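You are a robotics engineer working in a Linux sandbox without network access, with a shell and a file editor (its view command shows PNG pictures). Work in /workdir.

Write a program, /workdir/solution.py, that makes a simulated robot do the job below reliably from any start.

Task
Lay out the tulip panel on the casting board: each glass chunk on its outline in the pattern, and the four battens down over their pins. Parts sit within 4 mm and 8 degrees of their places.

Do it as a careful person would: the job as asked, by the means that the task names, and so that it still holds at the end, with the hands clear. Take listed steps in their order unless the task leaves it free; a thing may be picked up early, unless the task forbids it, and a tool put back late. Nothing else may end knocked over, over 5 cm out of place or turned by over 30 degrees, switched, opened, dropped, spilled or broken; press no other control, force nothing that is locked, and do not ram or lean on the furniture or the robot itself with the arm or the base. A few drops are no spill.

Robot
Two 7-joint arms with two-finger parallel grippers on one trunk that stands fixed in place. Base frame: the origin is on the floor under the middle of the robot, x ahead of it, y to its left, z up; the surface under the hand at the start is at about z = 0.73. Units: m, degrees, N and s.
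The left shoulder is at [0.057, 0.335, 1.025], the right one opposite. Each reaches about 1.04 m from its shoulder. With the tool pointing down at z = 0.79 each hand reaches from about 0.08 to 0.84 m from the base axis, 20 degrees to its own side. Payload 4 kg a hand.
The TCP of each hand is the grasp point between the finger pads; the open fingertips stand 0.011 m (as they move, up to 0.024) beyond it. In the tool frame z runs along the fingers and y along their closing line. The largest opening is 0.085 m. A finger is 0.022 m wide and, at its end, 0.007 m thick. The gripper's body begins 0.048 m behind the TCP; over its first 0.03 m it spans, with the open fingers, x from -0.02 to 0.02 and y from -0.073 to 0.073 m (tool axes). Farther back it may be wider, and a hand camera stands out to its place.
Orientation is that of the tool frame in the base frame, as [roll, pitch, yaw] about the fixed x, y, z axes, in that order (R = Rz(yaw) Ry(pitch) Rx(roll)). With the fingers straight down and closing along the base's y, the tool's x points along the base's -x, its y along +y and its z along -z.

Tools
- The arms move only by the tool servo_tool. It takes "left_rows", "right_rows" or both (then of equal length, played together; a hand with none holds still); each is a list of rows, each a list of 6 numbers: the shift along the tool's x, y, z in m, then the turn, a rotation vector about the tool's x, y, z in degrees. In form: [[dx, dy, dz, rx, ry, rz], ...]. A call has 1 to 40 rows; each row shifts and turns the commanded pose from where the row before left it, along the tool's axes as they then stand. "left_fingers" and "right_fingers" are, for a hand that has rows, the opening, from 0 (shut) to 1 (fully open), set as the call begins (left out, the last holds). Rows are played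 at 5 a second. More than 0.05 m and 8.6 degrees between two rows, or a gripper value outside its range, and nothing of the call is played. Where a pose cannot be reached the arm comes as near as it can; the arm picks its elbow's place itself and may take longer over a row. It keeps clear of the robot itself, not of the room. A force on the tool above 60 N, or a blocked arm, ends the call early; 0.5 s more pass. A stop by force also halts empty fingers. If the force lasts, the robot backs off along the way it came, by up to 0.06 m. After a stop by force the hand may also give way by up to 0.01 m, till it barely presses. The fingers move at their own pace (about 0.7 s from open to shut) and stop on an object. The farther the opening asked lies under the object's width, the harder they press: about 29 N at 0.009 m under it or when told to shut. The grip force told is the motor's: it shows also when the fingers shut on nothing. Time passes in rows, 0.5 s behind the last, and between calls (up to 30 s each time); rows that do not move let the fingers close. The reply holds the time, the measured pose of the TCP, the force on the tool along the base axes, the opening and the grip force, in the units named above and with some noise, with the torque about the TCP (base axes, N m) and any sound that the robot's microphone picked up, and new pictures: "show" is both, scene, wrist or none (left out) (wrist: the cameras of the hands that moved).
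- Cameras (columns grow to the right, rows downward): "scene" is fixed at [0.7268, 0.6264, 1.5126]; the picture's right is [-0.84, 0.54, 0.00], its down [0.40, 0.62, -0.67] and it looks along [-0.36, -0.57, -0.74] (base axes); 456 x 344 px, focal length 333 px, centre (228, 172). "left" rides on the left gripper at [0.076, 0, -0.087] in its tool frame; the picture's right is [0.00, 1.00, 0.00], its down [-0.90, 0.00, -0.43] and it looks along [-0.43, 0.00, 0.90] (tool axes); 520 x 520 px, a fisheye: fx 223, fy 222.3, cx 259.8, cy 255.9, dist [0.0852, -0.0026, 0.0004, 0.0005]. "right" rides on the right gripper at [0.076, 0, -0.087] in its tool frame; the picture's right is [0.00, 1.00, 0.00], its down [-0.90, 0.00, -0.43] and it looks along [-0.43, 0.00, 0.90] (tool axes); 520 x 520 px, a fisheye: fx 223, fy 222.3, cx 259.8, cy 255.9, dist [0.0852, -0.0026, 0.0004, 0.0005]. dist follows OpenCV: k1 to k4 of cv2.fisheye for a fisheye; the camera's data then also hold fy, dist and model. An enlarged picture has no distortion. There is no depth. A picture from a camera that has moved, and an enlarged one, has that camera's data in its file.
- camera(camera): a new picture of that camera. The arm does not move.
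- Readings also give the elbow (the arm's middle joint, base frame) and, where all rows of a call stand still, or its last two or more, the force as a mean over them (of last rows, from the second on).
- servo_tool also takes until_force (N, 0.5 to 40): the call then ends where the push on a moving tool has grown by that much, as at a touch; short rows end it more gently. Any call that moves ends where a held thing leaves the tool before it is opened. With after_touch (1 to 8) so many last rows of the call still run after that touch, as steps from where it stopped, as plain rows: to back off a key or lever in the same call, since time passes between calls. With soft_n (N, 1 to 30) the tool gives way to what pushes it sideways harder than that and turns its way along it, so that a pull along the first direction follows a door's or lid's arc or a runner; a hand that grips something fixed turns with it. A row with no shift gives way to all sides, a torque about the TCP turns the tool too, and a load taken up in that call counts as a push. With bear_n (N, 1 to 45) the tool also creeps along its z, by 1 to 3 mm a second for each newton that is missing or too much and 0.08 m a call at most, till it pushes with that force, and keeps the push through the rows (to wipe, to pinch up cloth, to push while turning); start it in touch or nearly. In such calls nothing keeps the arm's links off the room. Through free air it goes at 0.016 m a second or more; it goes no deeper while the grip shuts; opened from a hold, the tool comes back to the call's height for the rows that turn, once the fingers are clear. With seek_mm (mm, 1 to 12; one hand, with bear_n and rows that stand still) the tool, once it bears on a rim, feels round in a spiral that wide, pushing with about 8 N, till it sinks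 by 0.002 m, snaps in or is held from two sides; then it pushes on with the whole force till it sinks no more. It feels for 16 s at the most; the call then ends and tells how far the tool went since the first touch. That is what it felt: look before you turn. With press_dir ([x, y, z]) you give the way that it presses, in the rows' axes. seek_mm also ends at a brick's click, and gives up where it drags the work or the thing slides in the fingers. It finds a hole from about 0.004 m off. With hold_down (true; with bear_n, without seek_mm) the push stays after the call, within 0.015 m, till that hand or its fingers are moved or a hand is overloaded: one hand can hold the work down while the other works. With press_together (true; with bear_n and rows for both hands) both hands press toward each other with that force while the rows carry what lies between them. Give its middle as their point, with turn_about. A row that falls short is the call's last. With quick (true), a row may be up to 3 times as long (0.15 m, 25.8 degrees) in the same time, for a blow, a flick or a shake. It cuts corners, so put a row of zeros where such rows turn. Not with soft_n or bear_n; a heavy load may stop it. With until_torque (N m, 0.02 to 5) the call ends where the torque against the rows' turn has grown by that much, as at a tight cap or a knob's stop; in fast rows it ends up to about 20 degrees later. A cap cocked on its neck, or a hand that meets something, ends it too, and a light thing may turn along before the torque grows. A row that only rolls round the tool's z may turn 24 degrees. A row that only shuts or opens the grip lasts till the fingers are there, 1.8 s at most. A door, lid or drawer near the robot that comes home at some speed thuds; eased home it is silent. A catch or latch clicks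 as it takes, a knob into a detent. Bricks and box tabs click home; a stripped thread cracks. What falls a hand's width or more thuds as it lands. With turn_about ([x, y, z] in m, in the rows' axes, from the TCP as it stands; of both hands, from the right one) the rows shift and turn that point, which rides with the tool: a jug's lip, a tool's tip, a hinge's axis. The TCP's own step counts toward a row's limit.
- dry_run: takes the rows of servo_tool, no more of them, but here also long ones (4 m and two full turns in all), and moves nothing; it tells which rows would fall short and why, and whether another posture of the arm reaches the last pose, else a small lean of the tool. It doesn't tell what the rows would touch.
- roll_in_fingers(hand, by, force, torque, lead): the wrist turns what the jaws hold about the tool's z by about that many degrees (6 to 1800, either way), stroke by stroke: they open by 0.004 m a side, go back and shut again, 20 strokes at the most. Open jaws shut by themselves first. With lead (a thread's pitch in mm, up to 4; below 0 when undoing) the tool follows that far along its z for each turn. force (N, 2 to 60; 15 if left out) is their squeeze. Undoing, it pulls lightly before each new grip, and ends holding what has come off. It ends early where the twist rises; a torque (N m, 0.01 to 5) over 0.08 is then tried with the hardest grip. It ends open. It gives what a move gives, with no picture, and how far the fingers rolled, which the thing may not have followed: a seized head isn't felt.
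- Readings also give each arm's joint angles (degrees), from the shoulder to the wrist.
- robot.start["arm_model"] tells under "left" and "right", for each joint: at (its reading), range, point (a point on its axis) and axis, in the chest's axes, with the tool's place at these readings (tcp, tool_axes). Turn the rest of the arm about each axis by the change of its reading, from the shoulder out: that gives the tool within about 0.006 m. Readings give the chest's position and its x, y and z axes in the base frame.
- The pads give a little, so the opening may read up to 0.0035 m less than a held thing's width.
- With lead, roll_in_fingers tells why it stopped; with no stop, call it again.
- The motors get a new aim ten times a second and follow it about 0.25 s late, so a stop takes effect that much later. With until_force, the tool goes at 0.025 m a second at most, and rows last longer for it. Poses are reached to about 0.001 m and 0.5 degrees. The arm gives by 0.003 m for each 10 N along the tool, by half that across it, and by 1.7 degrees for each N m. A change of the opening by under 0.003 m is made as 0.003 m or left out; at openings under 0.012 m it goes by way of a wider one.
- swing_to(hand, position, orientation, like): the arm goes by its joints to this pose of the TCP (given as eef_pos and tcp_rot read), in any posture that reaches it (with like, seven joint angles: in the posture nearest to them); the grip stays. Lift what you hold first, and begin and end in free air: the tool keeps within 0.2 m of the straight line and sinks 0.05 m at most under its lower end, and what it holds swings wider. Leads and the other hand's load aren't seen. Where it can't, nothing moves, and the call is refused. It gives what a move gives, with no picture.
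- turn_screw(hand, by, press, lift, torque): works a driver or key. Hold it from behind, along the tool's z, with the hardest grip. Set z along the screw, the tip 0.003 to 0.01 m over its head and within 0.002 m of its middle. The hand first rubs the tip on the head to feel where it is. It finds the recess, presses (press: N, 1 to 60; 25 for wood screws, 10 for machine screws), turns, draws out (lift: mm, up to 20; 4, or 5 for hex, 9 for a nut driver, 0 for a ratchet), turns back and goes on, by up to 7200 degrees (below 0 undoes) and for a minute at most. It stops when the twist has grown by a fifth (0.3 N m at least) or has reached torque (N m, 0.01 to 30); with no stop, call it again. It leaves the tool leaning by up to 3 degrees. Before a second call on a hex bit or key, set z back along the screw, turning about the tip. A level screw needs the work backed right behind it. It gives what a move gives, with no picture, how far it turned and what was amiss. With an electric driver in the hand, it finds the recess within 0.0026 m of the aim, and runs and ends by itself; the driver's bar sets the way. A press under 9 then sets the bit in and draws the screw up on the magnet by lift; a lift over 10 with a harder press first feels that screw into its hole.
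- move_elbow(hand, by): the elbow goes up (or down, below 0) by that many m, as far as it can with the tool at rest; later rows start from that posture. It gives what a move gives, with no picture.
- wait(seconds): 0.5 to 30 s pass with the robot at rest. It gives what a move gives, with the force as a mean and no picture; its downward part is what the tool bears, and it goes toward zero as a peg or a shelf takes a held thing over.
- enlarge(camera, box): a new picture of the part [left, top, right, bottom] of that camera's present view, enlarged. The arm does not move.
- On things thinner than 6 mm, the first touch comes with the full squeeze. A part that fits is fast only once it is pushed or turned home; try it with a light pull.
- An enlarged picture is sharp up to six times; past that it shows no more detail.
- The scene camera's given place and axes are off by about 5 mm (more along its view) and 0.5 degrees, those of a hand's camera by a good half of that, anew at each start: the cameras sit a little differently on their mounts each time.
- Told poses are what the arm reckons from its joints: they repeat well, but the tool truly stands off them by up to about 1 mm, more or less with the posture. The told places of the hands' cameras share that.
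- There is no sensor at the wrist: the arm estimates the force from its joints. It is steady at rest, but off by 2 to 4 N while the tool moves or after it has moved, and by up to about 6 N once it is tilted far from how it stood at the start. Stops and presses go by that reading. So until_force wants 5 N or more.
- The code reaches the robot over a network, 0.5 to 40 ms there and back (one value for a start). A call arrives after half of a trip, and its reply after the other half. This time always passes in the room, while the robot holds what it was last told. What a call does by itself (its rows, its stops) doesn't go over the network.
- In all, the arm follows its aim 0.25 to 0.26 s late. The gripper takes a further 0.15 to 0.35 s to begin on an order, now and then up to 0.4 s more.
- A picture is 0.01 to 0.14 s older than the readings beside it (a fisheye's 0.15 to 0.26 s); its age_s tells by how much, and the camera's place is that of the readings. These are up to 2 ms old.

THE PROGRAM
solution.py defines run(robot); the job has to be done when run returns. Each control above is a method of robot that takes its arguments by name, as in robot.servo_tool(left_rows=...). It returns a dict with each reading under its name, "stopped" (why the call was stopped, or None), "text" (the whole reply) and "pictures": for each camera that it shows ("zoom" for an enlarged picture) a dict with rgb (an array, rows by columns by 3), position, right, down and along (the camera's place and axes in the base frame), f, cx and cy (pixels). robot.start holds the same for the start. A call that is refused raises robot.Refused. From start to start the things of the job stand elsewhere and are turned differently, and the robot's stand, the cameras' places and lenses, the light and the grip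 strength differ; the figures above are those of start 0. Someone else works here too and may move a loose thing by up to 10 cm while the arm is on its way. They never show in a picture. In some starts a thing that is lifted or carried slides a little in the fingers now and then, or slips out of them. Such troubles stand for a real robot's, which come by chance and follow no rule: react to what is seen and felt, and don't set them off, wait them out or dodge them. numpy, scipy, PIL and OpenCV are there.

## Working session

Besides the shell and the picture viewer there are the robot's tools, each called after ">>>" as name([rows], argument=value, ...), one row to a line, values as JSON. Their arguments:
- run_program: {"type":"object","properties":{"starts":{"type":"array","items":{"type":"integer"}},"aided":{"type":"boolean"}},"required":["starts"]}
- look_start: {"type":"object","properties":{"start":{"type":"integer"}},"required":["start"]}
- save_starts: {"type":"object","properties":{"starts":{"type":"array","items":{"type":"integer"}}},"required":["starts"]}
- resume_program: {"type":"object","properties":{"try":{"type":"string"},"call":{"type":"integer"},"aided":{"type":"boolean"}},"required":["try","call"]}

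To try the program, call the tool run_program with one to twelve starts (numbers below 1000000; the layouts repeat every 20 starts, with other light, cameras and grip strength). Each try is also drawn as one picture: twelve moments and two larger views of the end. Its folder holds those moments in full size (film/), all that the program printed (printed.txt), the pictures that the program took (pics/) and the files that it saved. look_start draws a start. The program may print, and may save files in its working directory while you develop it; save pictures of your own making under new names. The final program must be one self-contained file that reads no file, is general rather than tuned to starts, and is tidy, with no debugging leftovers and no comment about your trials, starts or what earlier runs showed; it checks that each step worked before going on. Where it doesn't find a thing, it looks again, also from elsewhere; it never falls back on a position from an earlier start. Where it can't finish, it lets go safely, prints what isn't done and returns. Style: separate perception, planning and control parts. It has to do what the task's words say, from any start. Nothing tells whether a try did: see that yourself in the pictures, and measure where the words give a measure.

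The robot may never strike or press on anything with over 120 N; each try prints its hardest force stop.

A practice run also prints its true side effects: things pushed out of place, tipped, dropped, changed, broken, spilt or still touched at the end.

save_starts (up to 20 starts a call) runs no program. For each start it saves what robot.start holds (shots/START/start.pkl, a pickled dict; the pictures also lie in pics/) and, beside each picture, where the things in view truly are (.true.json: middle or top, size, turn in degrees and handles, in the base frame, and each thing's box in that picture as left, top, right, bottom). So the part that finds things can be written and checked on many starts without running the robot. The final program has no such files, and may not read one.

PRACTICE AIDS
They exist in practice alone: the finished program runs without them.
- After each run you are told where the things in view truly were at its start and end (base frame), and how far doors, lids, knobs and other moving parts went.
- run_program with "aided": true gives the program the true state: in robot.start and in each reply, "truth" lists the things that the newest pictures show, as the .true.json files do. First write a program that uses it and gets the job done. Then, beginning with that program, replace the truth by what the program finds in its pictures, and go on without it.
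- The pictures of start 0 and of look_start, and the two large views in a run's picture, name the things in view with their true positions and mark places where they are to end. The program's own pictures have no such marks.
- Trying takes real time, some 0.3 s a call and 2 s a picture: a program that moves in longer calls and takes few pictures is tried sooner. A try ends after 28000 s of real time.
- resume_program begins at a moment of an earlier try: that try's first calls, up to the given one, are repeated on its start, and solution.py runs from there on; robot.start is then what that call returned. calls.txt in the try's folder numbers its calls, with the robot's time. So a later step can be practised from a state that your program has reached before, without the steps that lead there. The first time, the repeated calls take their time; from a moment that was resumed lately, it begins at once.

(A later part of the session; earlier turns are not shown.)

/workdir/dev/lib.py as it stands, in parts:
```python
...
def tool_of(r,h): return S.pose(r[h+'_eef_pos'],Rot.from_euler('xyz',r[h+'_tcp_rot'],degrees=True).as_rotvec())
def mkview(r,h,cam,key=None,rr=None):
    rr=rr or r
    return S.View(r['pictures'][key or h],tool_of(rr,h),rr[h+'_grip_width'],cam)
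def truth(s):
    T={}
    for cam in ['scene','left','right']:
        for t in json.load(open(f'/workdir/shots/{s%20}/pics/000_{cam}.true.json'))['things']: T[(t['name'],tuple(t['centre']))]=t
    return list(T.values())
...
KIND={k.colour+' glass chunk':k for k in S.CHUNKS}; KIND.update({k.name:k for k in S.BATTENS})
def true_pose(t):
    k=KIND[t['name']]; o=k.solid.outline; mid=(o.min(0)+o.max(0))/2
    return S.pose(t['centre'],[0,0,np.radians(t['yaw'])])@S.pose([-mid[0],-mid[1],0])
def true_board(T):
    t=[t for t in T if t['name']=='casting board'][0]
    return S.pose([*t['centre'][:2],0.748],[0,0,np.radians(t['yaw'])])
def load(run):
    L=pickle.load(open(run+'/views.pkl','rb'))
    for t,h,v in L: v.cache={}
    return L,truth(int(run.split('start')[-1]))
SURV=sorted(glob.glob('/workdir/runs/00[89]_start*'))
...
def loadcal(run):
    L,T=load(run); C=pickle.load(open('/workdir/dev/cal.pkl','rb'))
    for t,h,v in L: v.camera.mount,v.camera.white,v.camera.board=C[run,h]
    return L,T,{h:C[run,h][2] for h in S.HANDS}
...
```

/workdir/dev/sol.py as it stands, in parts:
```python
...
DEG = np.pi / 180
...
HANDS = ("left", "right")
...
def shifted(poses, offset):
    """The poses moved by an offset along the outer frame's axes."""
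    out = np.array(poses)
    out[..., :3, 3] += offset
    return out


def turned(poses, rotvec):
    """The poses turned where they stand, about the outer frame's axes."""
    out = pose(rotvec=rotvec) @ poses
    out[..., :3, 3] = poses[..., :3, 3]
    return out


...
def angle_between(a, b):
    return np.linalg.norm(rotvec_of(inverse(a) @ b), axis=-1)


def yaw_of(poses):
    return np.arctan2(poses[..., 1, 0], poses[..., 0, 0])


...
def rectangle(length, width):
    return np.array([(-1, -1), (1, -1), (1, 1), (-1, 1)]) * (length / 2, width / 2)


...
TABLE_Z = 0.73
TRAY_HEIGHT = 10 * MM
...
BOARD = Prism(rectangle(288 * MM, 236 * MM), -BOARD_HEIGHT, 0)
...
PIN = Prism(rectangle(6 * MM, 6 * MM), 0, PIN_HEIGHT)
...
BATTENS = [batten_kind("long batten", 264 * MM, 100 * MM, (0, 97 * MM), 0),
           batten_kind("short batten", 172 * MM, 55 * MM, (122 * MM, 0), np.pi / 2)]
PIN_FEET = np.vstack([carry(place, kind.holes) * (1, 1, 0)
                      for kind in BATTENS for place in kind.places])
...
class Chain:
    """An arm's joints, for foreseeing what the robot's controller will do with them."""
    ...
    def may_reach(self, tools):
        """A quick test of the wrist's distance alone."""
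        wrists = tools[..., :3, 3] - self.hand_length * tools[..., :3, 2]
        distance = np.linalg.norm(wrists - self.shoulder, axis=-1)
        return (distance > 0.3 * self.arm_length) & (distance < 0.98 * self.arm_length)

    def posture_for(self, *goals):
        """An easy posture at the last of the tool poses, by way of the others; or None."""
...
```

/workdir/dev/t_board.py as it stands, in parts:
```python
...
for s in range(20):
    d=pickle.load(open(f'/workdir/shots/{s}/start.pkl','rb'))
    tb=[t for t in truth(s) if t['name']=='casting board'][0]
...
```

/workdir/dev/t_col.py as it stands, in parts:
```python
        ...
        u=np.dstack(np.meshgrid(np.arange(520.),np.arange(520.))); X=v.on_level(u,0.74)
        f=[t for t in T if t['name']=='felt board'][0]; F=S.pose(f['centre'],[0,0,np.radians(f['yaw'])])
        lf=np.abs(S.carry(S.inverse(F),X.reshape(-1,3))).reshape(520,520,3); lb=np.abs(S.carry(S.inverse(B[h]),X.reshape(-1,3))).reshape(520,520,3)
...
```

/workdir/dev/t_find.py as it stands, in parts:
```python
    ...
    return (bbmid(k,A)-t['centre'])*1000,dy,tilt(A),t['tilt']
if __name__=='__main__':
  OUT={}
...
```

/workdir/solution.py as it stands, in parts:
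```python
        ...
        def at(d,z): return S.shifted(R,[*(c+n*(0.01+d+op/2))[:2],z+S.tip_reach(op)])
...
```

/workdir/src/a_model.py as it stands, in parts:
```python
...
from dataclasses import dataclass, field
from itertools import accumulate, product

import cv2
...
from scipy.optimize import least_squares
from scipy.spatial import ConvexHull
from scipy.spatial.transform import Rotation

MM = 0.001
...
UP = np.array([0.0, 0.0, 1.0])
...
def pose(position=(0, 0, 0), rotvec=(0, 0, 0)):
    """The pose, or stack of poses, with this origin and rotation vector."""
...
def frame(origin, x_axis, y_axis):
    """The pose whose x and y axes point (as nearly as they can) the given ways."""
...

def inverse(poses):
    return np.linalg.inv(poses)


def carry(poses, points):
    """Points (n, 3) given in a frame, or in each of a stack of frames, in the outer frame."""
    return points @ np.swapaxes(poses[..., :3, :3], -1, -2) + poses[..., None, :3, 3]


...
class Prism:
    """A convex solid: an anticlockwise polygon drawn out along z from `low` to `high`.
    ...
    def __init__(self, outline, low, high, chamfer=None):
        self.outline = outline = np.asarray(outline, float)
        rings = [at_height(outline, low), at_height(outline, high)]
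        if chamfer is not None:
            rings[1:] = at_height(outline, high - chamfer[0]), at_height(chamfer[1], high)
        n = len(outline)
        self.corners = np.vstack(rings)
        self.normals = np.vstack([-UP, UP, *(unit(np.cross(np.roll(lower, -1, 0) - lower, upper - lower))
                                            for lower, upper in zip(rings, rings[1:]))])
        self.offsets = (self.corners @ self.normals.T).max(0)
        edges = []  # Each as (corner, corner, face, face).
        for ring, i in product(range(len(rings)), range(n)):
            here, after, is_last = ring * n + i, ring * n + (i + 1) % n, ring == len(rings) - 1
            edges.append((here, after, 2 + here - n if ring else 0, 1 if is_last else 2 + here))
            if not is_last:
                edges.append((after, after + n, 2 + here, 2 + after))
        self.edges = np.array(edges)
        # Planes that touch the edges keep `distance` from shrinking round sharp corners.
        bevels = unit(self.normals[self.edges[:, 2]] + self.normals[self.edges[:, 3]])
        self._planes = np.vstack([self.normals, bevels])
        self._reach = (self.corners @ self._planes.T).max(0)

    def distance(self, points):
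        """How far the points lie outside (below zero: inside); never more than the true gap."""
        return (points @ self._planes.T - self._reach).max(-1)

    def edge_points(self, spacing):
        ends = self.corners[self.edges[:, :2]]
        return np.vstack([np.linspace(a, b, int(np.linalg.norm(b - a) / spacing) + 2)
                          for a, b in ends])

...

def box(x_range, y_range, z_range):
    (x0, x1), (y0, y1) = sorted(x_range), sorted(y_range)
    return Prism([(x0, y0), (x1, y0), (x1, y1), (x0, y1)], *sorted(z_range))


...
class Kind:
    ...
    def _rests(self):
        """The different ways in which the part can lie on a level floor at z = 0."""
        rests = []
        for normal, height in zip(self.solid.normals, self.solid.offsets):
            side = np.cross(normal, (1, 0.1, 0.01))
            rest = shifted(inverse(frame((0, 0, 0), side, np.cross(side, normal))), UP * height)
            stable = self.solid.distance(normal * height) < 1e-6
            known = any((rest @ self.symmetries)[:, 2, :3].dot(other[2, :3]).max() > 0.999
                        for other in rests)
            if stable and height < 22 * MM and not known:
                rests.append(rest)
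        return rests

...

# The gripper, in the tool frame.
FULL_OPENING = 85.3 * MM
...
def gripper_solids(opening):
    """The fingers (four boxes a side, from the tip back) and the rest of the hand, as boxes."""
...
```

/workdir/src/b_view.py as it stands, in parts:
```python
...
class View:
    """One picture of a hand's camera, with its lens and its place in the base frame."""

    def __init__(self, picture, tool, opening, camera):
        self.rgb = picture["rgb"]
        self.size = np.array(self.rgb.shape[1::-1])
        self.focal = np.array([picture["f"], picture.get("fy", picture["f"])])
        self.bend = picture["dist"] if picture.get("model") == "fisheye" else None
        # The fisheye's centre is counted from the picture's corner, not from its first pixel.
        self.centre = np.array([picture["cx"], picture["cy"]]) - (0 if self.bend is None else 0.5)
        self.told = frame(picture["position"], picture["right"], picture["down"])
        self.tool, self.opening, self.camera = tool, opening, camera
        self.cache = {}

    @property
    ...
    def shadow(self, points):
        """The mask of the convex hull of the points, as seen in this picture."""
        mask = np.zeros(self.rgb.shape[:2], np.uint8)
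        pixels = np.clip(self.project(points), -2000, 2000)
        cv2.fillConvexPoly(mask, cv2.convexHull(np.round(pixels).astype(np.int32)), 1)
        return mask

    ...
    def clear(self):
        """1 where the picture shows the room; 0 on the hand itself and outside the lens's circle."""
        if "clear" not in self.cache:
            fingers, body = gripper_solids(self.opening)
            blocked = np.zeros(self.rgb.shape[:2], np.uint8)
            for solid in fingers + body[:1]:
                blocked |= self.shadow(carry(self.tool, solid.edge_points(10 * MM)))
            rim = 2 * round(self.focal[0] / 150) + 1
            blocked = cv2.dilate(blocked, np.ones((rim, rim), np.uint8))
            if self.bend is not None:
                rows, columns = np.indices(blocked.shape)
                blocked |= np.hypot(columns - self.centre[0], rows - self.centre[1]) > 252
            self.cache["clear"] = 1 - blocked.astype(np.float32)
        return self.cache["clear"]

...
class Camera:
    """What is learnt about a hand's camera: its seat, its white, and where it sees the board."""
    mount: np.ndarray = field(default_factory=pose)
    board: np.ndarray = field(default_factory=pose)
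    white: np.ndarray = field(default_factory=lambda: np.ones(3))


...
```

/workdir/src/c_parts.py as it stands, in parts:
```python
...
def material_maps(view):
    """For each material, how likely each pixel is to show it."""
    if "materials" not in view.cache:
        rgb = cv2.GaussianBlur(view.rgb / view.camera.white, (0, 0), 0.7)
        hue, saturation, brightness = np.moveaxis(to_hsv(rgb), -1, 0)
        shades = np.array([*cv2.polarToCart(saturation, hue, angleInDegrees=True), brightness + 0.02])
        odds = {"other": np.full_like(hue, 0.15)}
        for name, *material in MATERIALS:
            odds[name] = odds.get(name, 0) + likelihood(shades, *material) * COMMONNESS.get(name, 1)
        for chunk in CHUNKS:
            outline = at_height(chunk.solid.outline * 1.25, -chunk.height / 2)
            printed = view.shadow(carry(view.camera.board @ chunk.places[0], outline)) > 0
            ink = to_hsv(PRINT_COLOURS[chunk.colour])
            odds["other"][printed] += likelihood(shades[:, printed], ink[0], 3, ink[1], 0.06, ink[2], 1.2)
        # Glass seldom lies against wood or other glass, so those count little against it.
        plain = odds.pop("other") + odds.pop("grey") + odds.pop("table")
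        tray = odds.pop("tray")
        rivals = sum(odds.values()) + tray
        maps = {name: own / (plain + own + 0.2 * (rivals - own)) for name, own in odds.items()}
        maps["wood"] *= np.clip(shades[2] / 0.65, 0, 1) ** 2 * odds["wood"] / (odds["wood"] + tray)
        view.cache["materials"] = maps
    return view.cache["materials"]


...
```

```bash
cd /workdir; df -h . | tail -1; python - <<'EOF'
import re
p='/workdir/src/a_model.py'; s=open(p).read()
s=s.replace('''from itertools import accumulate, product
''','''from functools import cache
from itertools import accumulate, permutations, product
''').replace('''from scipy.spatial import ConvexHull
''','')
s=s.replace('''def inverse(poses):
    return np.linalg.inv(poses)
''','''def inverse(poses):
    out = np.array(poses)
    out[..., :3, :3] = np.swapaxes(poses[..., :3, :3], -1, -2)
    out[..., :3, 3:] = -out[..., :3, :3] @ poses[..., :3, 3:]
    return out
''')
s=s.replace('''        # Planes that touch the edges keep `distance` from shrinking round sharp corners.''','''        # Planes that touch the edges keep distances from shrinking round sharp corners.''')
s=s.replace('''        """How far the points lie outside (below zero: inside); never more than the true gap."""
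        return (points @ self._planes.T - self._reach).max(-1)
''','''        """How far the hull of the points (n, 3) lies outside; never more than the true gap."""
        return ((points @ self._planes.T).min(-2) - self._reach).max(-1)
''')
s=s.replace("stable = self.solid.distance(normal * height) < 1e-6","stable = self.solid.distance(normal[None] * height) < 1e-6")
s=s.replace('''def box(x_range, y_range, z_range):
    (x0, x1), (y0, y1) = sorted(x_range), sorted(y_range)
    return Prism([(x0, y0), (x1, y0), (x1, y1), (x0, y1)], *sorted(z_range))
''','''def box(*ranges_mm):
    (x0, x1), (y0, y1), heights = np.array(ranges_mm) * MM
    return Prism([(x0, y0), (x1, y0), (x1, y1), (x0, y1)], *heights)


def gap(these, those):
    """The least distance between two lists of (solid, pose); the poses may be stacks."""
    least = 1.0
    for (a, a_lies), (b, b_lies) in product(these, those):
        b_in_a = inverse(a_lies) @ b_lies
        least = np.minimum(least, np.maximum(a.distance(carry(b_in_a, b.corners)),
                                             b.distance(carry(inverse(b_in_a), a.corners))))
    return least


def lowest(pieces):
    """The height of the lowest corner in a list of (solid, pose); the poses may be stacks."""
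    return np.min([carry(lies, solid.corners)[..., 2].min(-1) for solid, lies in pieces], axis=0)
''')
i=s.index('# The gripper, in the tool frame.')
s=s[:i]+'''# The gripper. A finger's frame sits on the inner edge of its tip; the rest is in the tool frame.
FULL_OPENING = 85.3 * MM
PAD_WIDTH, PAD_LENGTH = 22 * MM, 37 * MM
FINGER = [box((-11, 11), (0, 7.5), (-38, 0)), box((-8, 8), (7, 13.2), (-40, -5.8)),
          box((-15, 15), (0, 22), (-46, -39)), box((-19, 19), (-2, 38), (-74, -44))]
PALM = box((-20, 20), (-73, 73), (-100, -48))
WRIST = [box((-55, 38), (-40, 40), (-145, -82)), box((38, 101), (-18, 18), (-125, -80)),
         box((-46, 88), (-50, 50), (-180, -140)), box((-46, 46), (-46, 46), (-330, -180))]
CAMERA_ON_TOOL = frame((0.076, 0, -0.087), (0, 1, 0), (-0.902, 0, -0.431))


def tip_reach(opening):
    """How far the fingertips stand beyond the TCP: they swing on links."""
    link = 57.2 * MM
    return 24 * MM - link * (1 - np.sqrt(1 - (opening / 2 / link - 0.092) ** 2))


def gripper(tools, openings, rest=(PALM, *WRIST)):
    """The hand as a list of (solid, pose), for one tool pose and opening or for stacks of them."""
    finger = pose(np.stack([0 * openings, openings / 2, tip_reach(openings)], -1))
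    fingers = [tools @ finger, tools @ pose(rotvec=UP * np.pi) @ finger]
    return [*product(FINGER, fingers), *((solid, tools) for solid in rest)]
'''
open(p,'w').write(s)

p='/workdir/src/b_view.py'; s=open(p).read()
s=s.replace('''    """One picture of a hand's camera, with its lens and its place in the base frame."""

    def __init__(self, picture, tool, opening, camera):
        self.rgb = picture["rgb"]
        self.size = np.array(self.rgb.shape[1::-1])
''','''    """One picture, with its lens, its camera's place, and the solids of the hand that holds it."""

    def __init__(self, picture, camera, hand=()):
        self.rgb = picture["rgb"]
''')
s=s.replace('''        self.tool, self.opening, self.camera = tool, opening, camera
        self.cache = {}
''','''        self.camera, self.hand = camera, hand
        self.board = pose()  # Where the print lies, whose colours must not be taken for glass.
        self.cache = {}
''')
s=s.replace('''            fingers, body = gripper_solids(self.opening)
            blocked = np.zeros(self.rgb.shape[:2], np.uint8)
            for solid in fingers + body[:1]:
                blocked |= self.shadow(carry(self.tool, solid.edge_points(10 * MM)))
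''','''            blocked = np.zeros(self.rgb.shape[:2], np.uint8)
            for solid, lies in self.hand:
                blocked |= self.shadow(carry(lies, solid.edge_points(10 * MM)))
''')
s=s.replace('''    """What is learnt about a hand's camera: its seat, its white, and where it sees the board."""
    mount: np.ndarray = field(default_factory=pose)
    board: np.ndarray = field(default_factory=pose)
''','''    """What is learnt about a camera: how far it sits off its told place, and its white."""
    mount: np.ndarray = field(default_factory=pose)
''')
open(p,'w').write(s)
p='/workdir/src/c_parts.py'; s=open(p).read()
s=s.replace("view.camera.board @","view.board @")
open(p,'w').write(s)

p='/workdir/dev/lib.py'; s=open(p).read()
s=s.replace("    return S.View(r['pictures'][key or h],tool_of(rr,h),rr[h+'_grip_width'],cam)","    return S.View(r['pictures'][key or h],cam,S.gripper(tool_of(rr,h),rr[h+'_grip_width'],[S.PALM]))")
s=s.replace("    for t,h,v in L: v.cache={}\n","    for t,h,v in L: v.cache={}; v.hand=S.gripper(v.tool,v.opening,[S.PALM])\n")
s=s.replace("v.camera.mount,v.camera.white,v.camera.board=C[run,h]","v.camera.mount,v.camera.white,v.board=C[run,h]")
open(p,'w').write(s)
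EOF
cat dev/t_cal.py; python - <<'EOF'
import pickle
r=pickle.load(open('/workdir/shots/0/start.pkl','rb'))
print(r.keys()); print({k:(v if k!='rgb' else v.shape) for k,v in r['pictures']['scene'].items()}); print(r['arm_model']['left']['range'])
EOF
```

```text
/dev/vda        252G  2.0G   80G   3% /
from lib import *
CAL={}
for run in SURV:
    L,T=load(run); B=true_board(T)
    for h in S.HANDS:
        V=[v for t,hh,v in L if hh==h and t=='board']; cam=V[0].camera
        t0=time.time()
        Bs=[S.track_board(v,B,level=False,reaches=(0.008,0.004,0.002,0.0012)) for v in V]
        ok=[b is not None for b in Bs]; V=[v for v,o in zip(V,ok) if o]; Bs=[b for b in Bs if b is not None]
        m,b=S.fit_mount(V,Bs); cam.mount=m; cam.white=np.median([S.paper_white(v,b) for v in V],0)
        sc=np.array([np.r_[(x[:3,3]-b[:3,3])*1000,np.degrees(S.rotvec_of(S.inverse(b)@x))] for x in [S.track_board(v,b) for v in V]]).std(0)
        print(run[-2:],h[0],sum(ok),m[:3,3]*1000,np.degrees(S.rotvec_of(m)),(b[:3,3]-B[:3,3])*1000,np.degrees(S.wrapped(S.yaw_of(b)-S.yaw_of(B))).round(2),sc,cam.white,round(time.time()-t0,1))
        CAL[run,h]=(cam.mount,cam.white,b)
pickle.dump(CAL,open('/workdir/dev/cal.pkl','wb'))
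dict_keys(['stopped', 'text', 'time', 'left_eef_pos', 'left_tcp_rot', 'left_ft_force', 'left_torque', 'left_grip_width', 'left_gripper_force', 'left_joint angles', 'left_elbow', 'right_eef_pos', 'right_tcp_rot', 'right_ft_force', 'right_torque', 'right_grip_width', 'right_gripper_force', 'right_joint angles', 'right_elbow', 'chest position', 'chest axes', 'pictures', 'arm_model'])
{'position': array([0.7268, 0.6264, 1.5126]), 'right': array([-0.8442,  0.5361,  0.    ]), 'down': array([ 0.3966,  0.6245, -0.6728]), 'along': array([-0.3607, -0.568 , -0.7398]), 'f': 333.3, 'cx': 228.0, 'cy': 172.0, 'age_s': 0.059, 'rgb': (344, 456, 3)}
[[-175.0, 175.0], [-126.0, 126.0], [-175.0, 175.0], [2.0, 145.0], [-175.0, 175.0], [-117.0, 117.0], [-175.0, 175.0]]
```

```bash
cd /workdir; cat > src/e_plan.py <<'EOF'


# ---- Ways to hold a part --------------------------------------------------------------

WIDEST_HOLD = 50 * MM
GRIP_DEPTHS = np.array([6, 8, 10, 13, 16, 20]) * MM
LEAST_PATCH, FULL_PATCH = 60 * MM ** 2, 280 * MM ** 2


def overlap(a, b):
    """The area that two convex sets of plane points share, and its corners."""
    area, corners = cv2.intersectConvexConvex(*(cv2.convexHull(np.float32(p / MM)) for p in (a, b)))
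    return (area * MM ** 2, corners[:, 0] * MM) if area > 1 else (0.0, np.zeros((1, 2)))


def holds_from(kind, faces, tool):
    """Holds on two opposite faces with the tool turned this way: (pose, width, cost) each."""
    solid = kind.solid
    width = solid.offsets[faces].sum()
    on_face = np.abs(solid.corners @ solid.normals[faces].T - solid.offsets[faces]) < 1e-6
    area, common = overlap(*(solid.corners[on] @ tool[:3, [0, 2]] for on in on_face.T))
    if area < LEAST_PATCH:
        return
    pad = rectangle(PAD_WIDTH, PAD_LENGTH) - (0, PAD_LENGTH / 2)
    across = solid.offsets[faces] @ (0.5, -0.5)
    for along in np.arange(-7, 8) * max(kind.radius / 10, 4 * MM):
        first_touch = overlap(common, rectangle(PAD_WIDTH, 1) + (along, 0))[1][:, 1].min()
        for tip in first_touch + GRIP_DEPTHS:
            area, patch = overlap(common, pad + (along, tip))
            if area > LEAST_PATCH:
                lever = np.linalg.norm(patch.mean(0)) / (0.5 * kind.radius)
                cost = 3 * max(0, 1 - area / FULL_PATCH) ** 2 + lever ** 2
                yield tool @ pose((along, across, tip - tip_reach(width))), width, cost


@cache
def holds_of(kind):
    """All sound holds on a part: the tool's poses in its frame, the widths and the costs."""
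    normals, found = kind.solid.normals, []
    pairs = [list(faces) for faces in permutations(range(len(normals)), 2)
             if normals[faces[0]] @ normals[faces[1]] < -0.999
             and kind.solid.offsets[list(faces)].sum() < WIDEST_HOLD]
    for faces in pairs:
        closing = normals[faces[0]] - normals[faces[1]]
        square_on = normals[pairs[-1][0]] if 0 in faces else UP
        for pitch in np.arange(0, 360, 15) * DEG:
            tool = frame((0, 0, 0), np.cross(closing, square_on), closing) @ pose(rotvec=(0, pitch, 0))
            found += holds_from(kind, faces, tool)
    holds, widths, costs = map(np.array, zip(*found))
    roomy = gap([(PALM, holds)], [(kind.solid, pose())]) > 5 * MM
    return holds[roomy], widths[roomy], costs[roomy]


# ---- Moves ----------------------------------------------------------------------------

SLAB = box((-2000, 2000), (-2000, 2000), (-100, 0))
FLOOR_GAP = 2.5 * MM
LEAST_SPARE, MOST_SPARE = 1.75 * MM, 7 * MM
MOST_LEAN = 52 * DEG
HOVER = 72 * MM
STAND_OFF = 140 * MM
MEETING_PLACE = np.array([0.45, 0, TABLE_Z + 0.11])


@dataclass
class Grip:
    """A hand's hold on a part, and how far its fingers open round it."""
    hand: str
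    hold: np.ndarray
    width: float
    opening: float


@dataclass
class Move:
    """How a part is taken and put down; `meeting` is its pose if it changes hands on the way."""
    take: Grip
    put: Grip
    goal: np.ndarray
    meeting: np.ndarray = None


def backed(tools, distance):
    return tools @ pose((0, 0, -distance))


def opening_within(widths, room):
    return widths + 2 * np.clip(room / 2, LEAST_SPARE, MOST_SPARE)


def strain(chain, tools):
    """What it costs an arm to lean and to stretch to these tool poses."""
    lean = np.arccos(np.clip(-tools[..., 2, 2], -1, 1))
    far = np.linalg.norm(tools[..., :2, 3] - chain.shoulder[:2], axis=-1)
    return np.where((lean < MOST_LEAN) & chain.may_reach(tools), (lean / (25 * DEG)) ** 2 + far, np.inf)


def crowding(room, least, ample):
    return np.where(room > least, 3 * np.maximum(0, 1 - room / ample) ** 2, np.inf)


def cheapest(costs, surcharge, build, batch_size=250, most=4000):
    """What `build` makes of the cheapest option that it accepts; None if it accepts none.

    Options are indices into `costs`. The `surcharge` is dear to work out, so it is asked for in
    batches and only as long as an option may still win.
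    """
    order = np.argsort(costs, axis=None)[:min(np.isfinite(costs).sum(), most)]
    least, best = np.inf, None
    for first in range(0, len(order), batch_size):
        batch = np.unravel_index(order[first:first + batch_size], costs.shape)
        if costs[batch][0] >= least:
            break
        totals = costs[batch] + surcharge(*batch)
        for i in np.argsort(totals):
            built = build(*(index[i] for index in batch)) if totals[i] < least else None
            if built is not None:
                least, best = totals[i], built
    return best


class Planner:
    """Plans the moves of one part among the other things, which are (solid, pose) pairs."""

    def __init__(self, kind, things, board, chains):
        self.kind, self.board, self.chains = kind, board, chains
        self.parts = things
        self.things = things + [(PIN, board @ pose(foot)) for foot in PIN_FEET]
        self.holds, self.widths, self.costs = holds_of(kind)
        self.out_of_reach = set()

    def free(self, goals, margin, heed_pins=True):
        """Those of the goals at which the part would be clear of the others by the margin."""
        others = self.things if heed_pins else self.parts
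        return goals[np.broadcast_to(gap([(self.kind.solid, goals)], others) > margin, len(goals))]

    def floors(self, lies=None):
        """What may be under the fingers. A tilted part lies across an edge, which it bridges."""
        under = pose(UP * (TABLE_Z + TRAY_HEIGHT))
        if lies is not None:
            normals = self.kind.solid.normals @ lies[:3, :3].T
            face = normals[:, 2].argmin()
            if normals[face, 2] > -np.cos(4 * DEG):
                side = np.cross(normals[face], UP)
                under = frame(lies[:3, 3] + normals[face] * self.kind.solid.offsets[face],
                              side, np.cross(side, normals[face]))
        return [(SLAB, pose(UP * TABLE_Z)), (SLAB, under), (BOARD, self.board)]

    def room(self, tools, widths, floors):
        """The gap between the gripping hand and the things; below zero where it touches a floor."""
        spots = tools[..., :3, 3].reshape(-1, 3)
        near = [(solid, lies) for solid, lies in self.things
                if solid.distance(carry(inverse(lies), spots)) < 0.1]
        room = gap(gripper(tools, widths), near)
        above = gap(gripper(tools, widths) + gripper(tools, opening_within(widths, room), ()), floors)
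        return np.where(above > FLOOR_GAP, room, -1)

    def taking_cost(self, lies, index):
        room = self.room(lies @ self.holds[index], self.widths[index], self.floors(lies))
        return crowding(room, 3 * MM, 14 * MM)

    def putting_cost(self, goals, index):
        room = self.room(goals @ self.holds[index], self.widths[index], self.floors())
        return crowding(room, 0.2 * MM, 7 * MM)

    def grip(self, hand, index, lies):
        hold, width = self.holds[index], self.widths[index]
        room = self.room(lies @ hold, width, self.floors(lies))
        return Grip(hand, hold, width, float(opening_within(width, room)))

    def reaches(self, hand, *stops):
        """Whether the arm gets to each of the (tool pose, distance) stops from that far back."""
        for tool, distance in stops:
            key = (hand, distance, *(tool[:3, :3] * 10).round().ravel(), *(tool[:3, 3] * 20).round())
            if (key in self.out_of_reach
                    or self.chains[hand].posture_for(backed(tool, distance), tool,
                                                     shifted(tool, UP * HOVER)) is None):
                self.out_of_reach.add(key)
                return False
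        return True

    def one_handed(self, lies, goals):
        """The best move of the part from where it lies to one of the goals; or None."""
        turns = 0.1 * angle_between(lies, goals)[:, None]
        costs = np.array([self.costs + turns + strain(self.chains[hand], lies @ self.holds)
                          + strain(self.chains[hand], goals[:, None] @ self.holds) for hand in HANDS])

        def surcharge(_, goal, index):
            return self.taking_cost(lies, index) + self.putting_cost(goals[goal], index)

        def build(side, goal, index):
            hand, goal, hold = HANDS[side], goals[goal], self.holds[index]
            if self.reaches(hand, (lies @ hold, HOVER), (goal @ hold, 0)):
                return Move(self.grip(hand, index, lies), self.grip(hand, index, goal), goal)
            return None

        return cheapest(costs, surcharge, build)

    def putting_down(self, grip, goals):
        """The best move of a part that is already held to one of the goals; or None."""
        tools = goals @ grip.hold
        room = self.room(tools, np.full(len(goals), grip.width), self.floors())

        def build(goal):
            put = Grip(grip.hand, grip.hold, grip.width, opening_within(grip.width, room[goal]))
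            return Move(grip, put, goals[goal]) if self.reaches(grip.hand, (tools[goal], 0)) else None

        return cheapest(strain(self.chains[grip.hand], tools),
                        lambda goal: crowding(room[goal], 0, 14 * MM), build)

    def two_handed(self, lies, goals):
        """The best move in which the part is turned over by changing hands in the air; or None."""
        for giver, taker in sorted((HANDS, HANDS[::-1]), key=lambda hands: np.linalg.norm(
                self.chains[hands[0]].shoulder - lies[:3, 3])):
            taking = self.costs + strain(self.chains[giver], lies @ self.holds)
            putting = self.costs + strain(self.chains[taker], goals[:, None] @ self.holds)
            first = np.flatnonzero(np.isfinite(taking))
            goal, second = np.nonzero(np.isfinite(putting))
            if len(first) and len(second):
                costs = np.add.outer(taking[first] + self.taking_cost(lies, first),
                                     putting[goal, second] + self.putting_cost(goals[goal], second))
                move = self._hand_over(lies, (giver, first), (taker, second), goals[goal], costs)
                if move is not None:
                    return move
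        return None

    def _hand_over(self, lies, giving, taking, goals, costs):
        """The cheapest pair of the two hands' holds in which they keep clear of each other."""
        (giver, first), (taker, second) = giving, taking
        a, b = self.holds[first, None], self.holds[None, second]
        lengthwise = np.cross(a[..., :3, 1], b[..., :3, 1])
        apart, wrists_apart = (((backed(a, back) - 0)[..., :3, 3] * lengthwise).sum(-1)
                               - (backed(b, back)[..., :3, 3] * lengthwise).sum(-1)
                               for back in (0, 0.1))
        promising = (np.abs(apart) > PAD_WIDTH + 4 * MM) & (wrists_apart * np.sign(apart) > 40 * MM)

        def hand(index):
            return gripper(self.holds[index], self.widths[index] + 2 * MOST_SPARE)

        def surcharge(i, j):
            return crowding(gap(hand(first[i]), hand(second[j])), 3 * MM, 8 * MM)

        def build(i, j):
            take, put = self.holds[first[i]], self.holds[second[j]]
            if self.reaches(giver, (lies @ take, HOVER)) and self.reaches(taker, (goals[j] @ put, 0)):
                for meeting in meetings(lies, take, put, giver):
                    if (self.reaches(giver, (meeting @ take, STAND_OFF))
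                            and self.reaches(taker, (meeting @ put, STAND_OFF))):
                        return Move(self.grip(giver, first[i], lies),
                                    self.grip(taker, second[j], goals[j]), goals[j], meeting)
            return None

        return cheapest(np.where(promising, costs, np.inf), surcharge, build, most=20000)


def meetings(lies, take, put, giver):
    """Poses of a part in the air at which the two hands lean alike, each from its own side."""
    held = frame((0, 0, 0), take[:3, 2] - put[:3, 2], take[:3, 2] + put[:3, 2])
    inward = -1 if giver == "left" else 1
    for share, angle in product((0.4, 0.7, 1), np.array([0, 30, -30, 60, -60]) * DEG):
        place = MEETING_PLACE + (1 - share) * (lies[:3, 3] - MEETING_PLACE) * (1, 1, 0)
        yield frame(place, (np.sin(angle), inward * np.cos(angle), 0), -UP) @ inverse(held)
EOF
cat > dev/t_plan.py <<'EOF'
from lib import *
import pickle
FOUND={}
def parts_of(s):
    T=truth(s); B=true_board(T); out=[]
    for t in T:
        if t['name'] not in KIND: continue
        k=KIND[t['name']]; P=true_pose(t); o=k.solid.outline; mid=(o.min(0)+o.max(0))/2
        if t['tilt']>80:
            best=None
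            for r in k.rests[1:]:
                if abs(r[2,2])>0.1: continue
                z=S.carry(r,np.array([[*mid,0]]))[0]
                e=min(abs(t['centre'][2]-z[2]-l) for l in (0.73,0.74))
                if best is None or e<best[0]: best=(e,r,z)
            _,r,z=best; R=S.pose(rotvec=S.UP*(np.radians(t['yaw'])-S.yaw_of(r)))@r; R[:3,3]=0
            P=S.shifted(R,np.array(t['centre'])-S.carry(R,np.array([[*mid,0]]))[0])
        elif t['tilt']>2:
            f=[q for q in T if q['name']==('batten board' if k.is_batten else 'felt board')]
            f=np.array(f[0]['centre']) if f else B[:3,3]+[0,-0.29 if k.is_batten else 0.31,0]
            d=(np.array(t['centre'])-f)[:2]/[0.131,0.157]; a=np.argmax(abs(d)); u=np.zeros(3); u[a]=np.sign(d[a])
            if k.is_batten: u=P[:3,1]*np.sign(P[1,1])*-1
            P=S.turned(P,np.cross(S.UP,u)*np.radians(t['tilt'])); P=S.shifted(P,S.UP*(0.73-S.lowest([(k.solid,P)])))
        out.append([k,P,t['tilt']])
    order=S.CHUNKS+S.BATTENS[::-1]
    return sorted(out,key=lambda p:order.index(p[0])),B
def lean(T): return round(np.degrees(np.arccos(-T[2,2].clip(-1,1))))
def chains_of(s):
    r=pickle.load(open(f'/workdir/shots/{s}/start.pkl','rb')); chest=S.frame(r['chest position'],*r['chest axes'][:2])
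    return {h:S.Chain(r['arm_model'][h],chest) for h in S.HANDS}
if __name__=='__main__':
  for s in map(int,sys.argv[1:]):
    P,B=parts_of(s); C=chains_of(s); line=[]; t0=time.time()
    for p in P:
        k,lies,tl=p; t1=time.time()
        pl=S.Planner(k,[(q[0].solid,q[1]) for q in P if q is not p],B,C)
        goals=pl.free(np.array([B@pc@sy for pc in k.places for sy in k.symmetries]),-0.002,False)
        m=pl.one_handed(lies,goals) or pl.two_handed(lies,goals)
        if m is None: line.append(f'{k.name[:4]}(t{tl}):NONE'); p[1]=goals[0]; continue
        def d(g,at):
            tip=S.carry(g.hold,S.UP[None]*S.tip_reach(g.width))[0]
            return f'{g.hand[0]}{lean(at@g.hold)}/{(g.opening-g.width)*500:.0f}'
        tip=S.carry(m.put.hold,S.UP[None]*S.tip_reach(m.put.width))[0]
        if s==0 or tl or m.take.hand!=('right' if k.is_batten else 'left') or lean(m.goal@m.put.hold) or m.take.opening-m.take.width<0.009 or time.time()-t1>4:
          line.append(f'{k.name[:4]}(t{tl}):{d(m.take,lies)}>{d(m.put,m.goal)} d{(k.height/2-tip[2])*1000:.0f} o{np.hypot(*tip[:2])*1000:.0f} {time.time()-t1:.0f}s')
        p[1]=m.goal
    print(s,round(time.time()-t0),' | '.join(line),flush=True)
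EOF
cd dev; OMP_NUM_THREADS=1 python t_plan.py 0 1 2 3
```

```text
0 25 pink(t30):l20/7>l15/7 d16 o2 2s | oran(t0):l0/7>l0/7 d19 o1 2s | red (t0):l0/7>l0/2 d19 o0 2s | blue(t0):l0/7>l0/2 d19 o1 2s | yell(t0):l0/7>l0/3 d19 o4 4s | crea(t0):l0/7>l0/7 d19 o0 2s | gree(t0):l0/7>l0/6 d19 o0 2s | teal(t0):l0/7>l0/5 d19 o0 2s | brow(t0):l0/7>l0/4 d19 o0 2s | purp(t11):l11/7>l0/4 d19 o5 2s | shor(t0):r0/7>r0/4 d20 o0 2s | shor(t0):r0/7>r0/5 d20 o26 0s | long(t0):r0/7>r0/6 d20 o27 2s | long(t0):r0/7>r0/2 d20 o13 0s
1 6 
2 6 shor(t13):r13/7>r0/5 d16 o26 0s
3 6 pink(t90):l0/7>r30/7 d11 o9 1s | oran(t0):r0/7>r0/7 d19 o1 0s | red (t0):l15/7>l15/2 d16 o1 0s | crea(t0):r0/7>r0/7 d19 o0 0s | purp(t0):l15/7>l15/4 d16 o4 0s
```

```bash
cd /workdir; python - <<'EOF'
p='/workdir/src/e_plan.py'; s=open(p).read()
a=s.index('    def room(self'); b=s.index('    def reaches(')
s=s[:a]+'''    def fit_in(self, tools, widths, floors, least, ample):
        """What the lack of room round the hand costs, and how far its fingers may open there."""
        spots = tools[..., :3, 3].reshape(-1, 3)
        near = [(solid, lies) for solid, lies in self.things
                if solid.distance(carry(inverse(lies), spots)) < 0.1]
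        room = gap(gripper(tools, widths), near)
        openings = widths + 2 * np.clip(room / 2, LEAST_SPARE, MOST_SPARE)
        above = gap(gripper(tools, widths) + gripper(tools, openings, ()), floors)
        return crowding(room, least, ample) + crowding(above, 2 * MM, 5.5 * MM) / 2, openings

    def taking(self, lies, index):
        return self.fit_in(lies @ self.holds[index], self.widths[index], self.floors(lies),
                           3 * MM, 14 * MM)

    def putting(self, goals, index):
        return self.fit_in(goals @ self.holds[index], self.widths[index], self.floors(), 0, 7 * MM)

    def grip(self, hand, index, fit):
        return Grip(hand, self.holds[index], self.widths[index], float(fit[1]))

'''+s[b:]
s=s.replace("return self.taking_cost(lies, index) + self.putting_cost(goals[goal], index)","return self.taking(lies, index)[0] + self.putting(goals[goal], index)[0]")
s=s.replace("return Move(self.grip(hand, index, lies), self.grip(hand, index, goal), goal)","""return Move(self.grip(hand, index, self.taking(lies, index)),
                            self.grip(hand, index, self.putting(goal, index)), goal)""")
s=s.replace('''        room = self.room(tools, np.full(len(goals), grip.width), self.floors())

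        def build(goal):
            put = Grip(grip.hand, grip.hold, grip.width, opening_within(grip.width, room[goal]))
''','''        costs, openings = self.fit_in(tools, np.full(len(goals), grip.width), self.floors(), 0, 14 * MM)

        def build(goal):
            put = Grip(grip.hand, grip.hold, grip.width, openings[goal])
''').replace('''        return cheapest(strain(self.chains[grip.hand], tools),
                        lambda goal: crowding(room[goal], 0, 14 * MM), build)''','''        return cheapest(strain(self.chains[grip.hand], tools), costs.take, build)''')
s=s.replace("self.taking_cost(lies, first)","self.taking(lies, first)[0]").replace("self.putting_cost(goals[goal], second))","self.putting(goals[goal], second)[0])")
s=s.replace('''Move(self.grip(giver, first[i], lies),
                                    self.grip(taker, second[j], goals[j]), goals[j], meeting)''','''Move(self.grip(giver, first[i], self.taking(lies, first[i])),
                                    self.grip(taker, second[j], self.putting(goals[j], second[j])),
                                    goals[j], meeting)''')
s=s.replace('''def opening_within(widths, room):
    return widths + 2 * np.clip(room / 2, LEAST_SPARE, MOST_SPARE)


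''','').replace("FLOOR_GAP = 2.5 * MM\n","")
s=s.replace('''        apart, wrists_apart = (((backed(a, back) - 0)[..., :3, 3] * lengthwise).sum(-1)
                               - (backed(b, back)[..., :3, 3] * lengthwise).sum(-1)
                               for back in (0, 0.1))''','''        apart, wrists_apart = (((backed(a, back)[..., :3, 3] - backed(b, back)[..., :3, 3])
                                * lengthwise).sum(-1) for back in (0, 0.1))''')
open(p,'w').write(s)
EOF
cd dev; python lib.py; export OMP_NUM_THREADS=1; (python t_plan.py 1 2 3 4 5 6 7 8 9 10 > /tmp/a.txt 2>&1 &) ; sleep 1; python t_plan.py 11 12 13 14 15 16 17 18 19 > /tmp/b.txt 2>&1; sleep 15; cat /tmp/a.txt /tmp/b.txt
```

```text
1 23 yell(t0):l0/7>l0/4 d16 o4 4s
2 6 shor(t13):r13/7>r0/5 d16 o26 0s
3 8 pink(t90):l0/7>r30/7 d11 o9 2s | oran(t0):r0/7>r0/7 d16 o4 0s | red (t0):l15/7>l15/2 d13 o0 1s | crea(t0):r0/7>r0/7 d16 o0 0s | purp(t0):l15/7>l15/4 d13 o4 1s
4 17 pink(t15):l15/7>l0/7 d16 o4 0s | oran(t0):r0/7>r0/7 d16 o4 0s | yell(t0):r0/7>r0/4 d16 o4 2s | shor(t90):r0/7>l0/5 d8 o26 9s
5 10 oran(t0):r0/7>r0/7 d9 o4 1s | purp(t90):l0/7>r15/3 d13 o9 1s | shor(t13):r13/7>r0/5 d16 o26 0s
6 7 purp(t18):l8/7>l15/4 d13 o4 0s
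7 8 oran(t0):r0/7>r0/7 d16 o4 0s | red (t0):r0/7>r0/2 d16 o0 1s | blue(t0):r0/7>r0/2 d16 o1 1s | yell(t0):r0/7>r0/4 d16 o4 1s | teal(t0):r15/7>r15/5 d13 o1 1s | brow(t0):r0/7>r0/4 d16 o0 0s | purp(t16):r16/7>r0/4 d16 o5 0s
8 15 brow(t0):r0/7>r0/4 d16 o0 1s | purp(t23):NONE | shor(t90):r0/7>l0/5 d16 o26 7s
9 8 pink(t12):l12/7>l0/7 d16 o4 0s | red (t0):r0/7>r0/2 d16 o0 1s | shor(t0):r0/4>r0/3 d16 o9 1s
10 8 pink(t34):l28/7>l15/7 d13 o4 0s | oran(t0):r0/7>r0/7 d16 o4 0s | blue(t0):r0/7>r0/2 d16 o1 1s | crea(t0):r0/7>r0/7 d16 o0 0s | gree(t12):l12/7>l0/6 d16 o0 0s | teal(t0):r0/7>r0/5 d16 o0 0s | brow(t0):r0/7>r0/4 d16 o0 0s | purp(t13):r13/7>r0/4 d16 o5 0s | shor(t12):r12/7>r0/5 d16 o26 0s
11 24 oran(t0):r0/7>r0/7 d16 o4 2s | red (t0):r0/7>r0/2 d16 o0 2s | crea(t0):r0/7>r0/7 d16 o0 2s | purp(t0):l15/7>l15/4 d13 o4 2s | shor(t11):r11/7>r0/3 d16 o17 0s
12 26 shor(t90):r0/7>l0/5 d8 o26 19s
13 14 pink(t22):l17/7>l30/7 d12 o10 0s | blue(t0):r0/7>r0/2 d9 o1 1s | teal(t0):l15/7>l15/5 d13 o1 1s | brow(t0):r0/7>r0/4 d16 o0 0s | purp(t23):r23/7>r0/4 d13 o5 0s | shor(t90):r0/7>l0/5 d8 o26 6s
14 9 pink(t14):l14/7>l0/7 d16 o4 1s | oran(t0):r0/7>r0/7 d16 o4 0s | yell(t0):r0/7>r0/4 d16 o4 1s | teal(t0):r0/7>r0/5 d16 o0 0s
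15 10 pink(t21):l21/7>l0/7 d16 o4 0s | brow(t90):l0/7>r15/3 d13 o13 2s | shor(t22):r22/7>r0/5 d13 o26 0s
16 9 
17 9 oran(t0):r0/7>r0/7 d16 o4 0s | blue(t0):r0/7>r0/2 d16 o1 1s | yell(t0):r0/7>r0/4 d16 o4 1s | crea(t0):r0/7>r0/7 d16 o0 0s | teal(t0):r0/7>r0/5 d16 o0 1s | brow(t0):r0/7>r0/4 d16 o0 1s | purp(t15):r15/7>r0/4 d16 o5 0s | shor(t0):r0/3>r0/4 d16 o0 1s | shor(t9):r9/7>r0/5 d16 o26 0s
18 8 purp(t26):l21/7>l30/3 d11 o11 0s
19 8 shor(t0):r0/4>r0/5 d16 o26 1s
```

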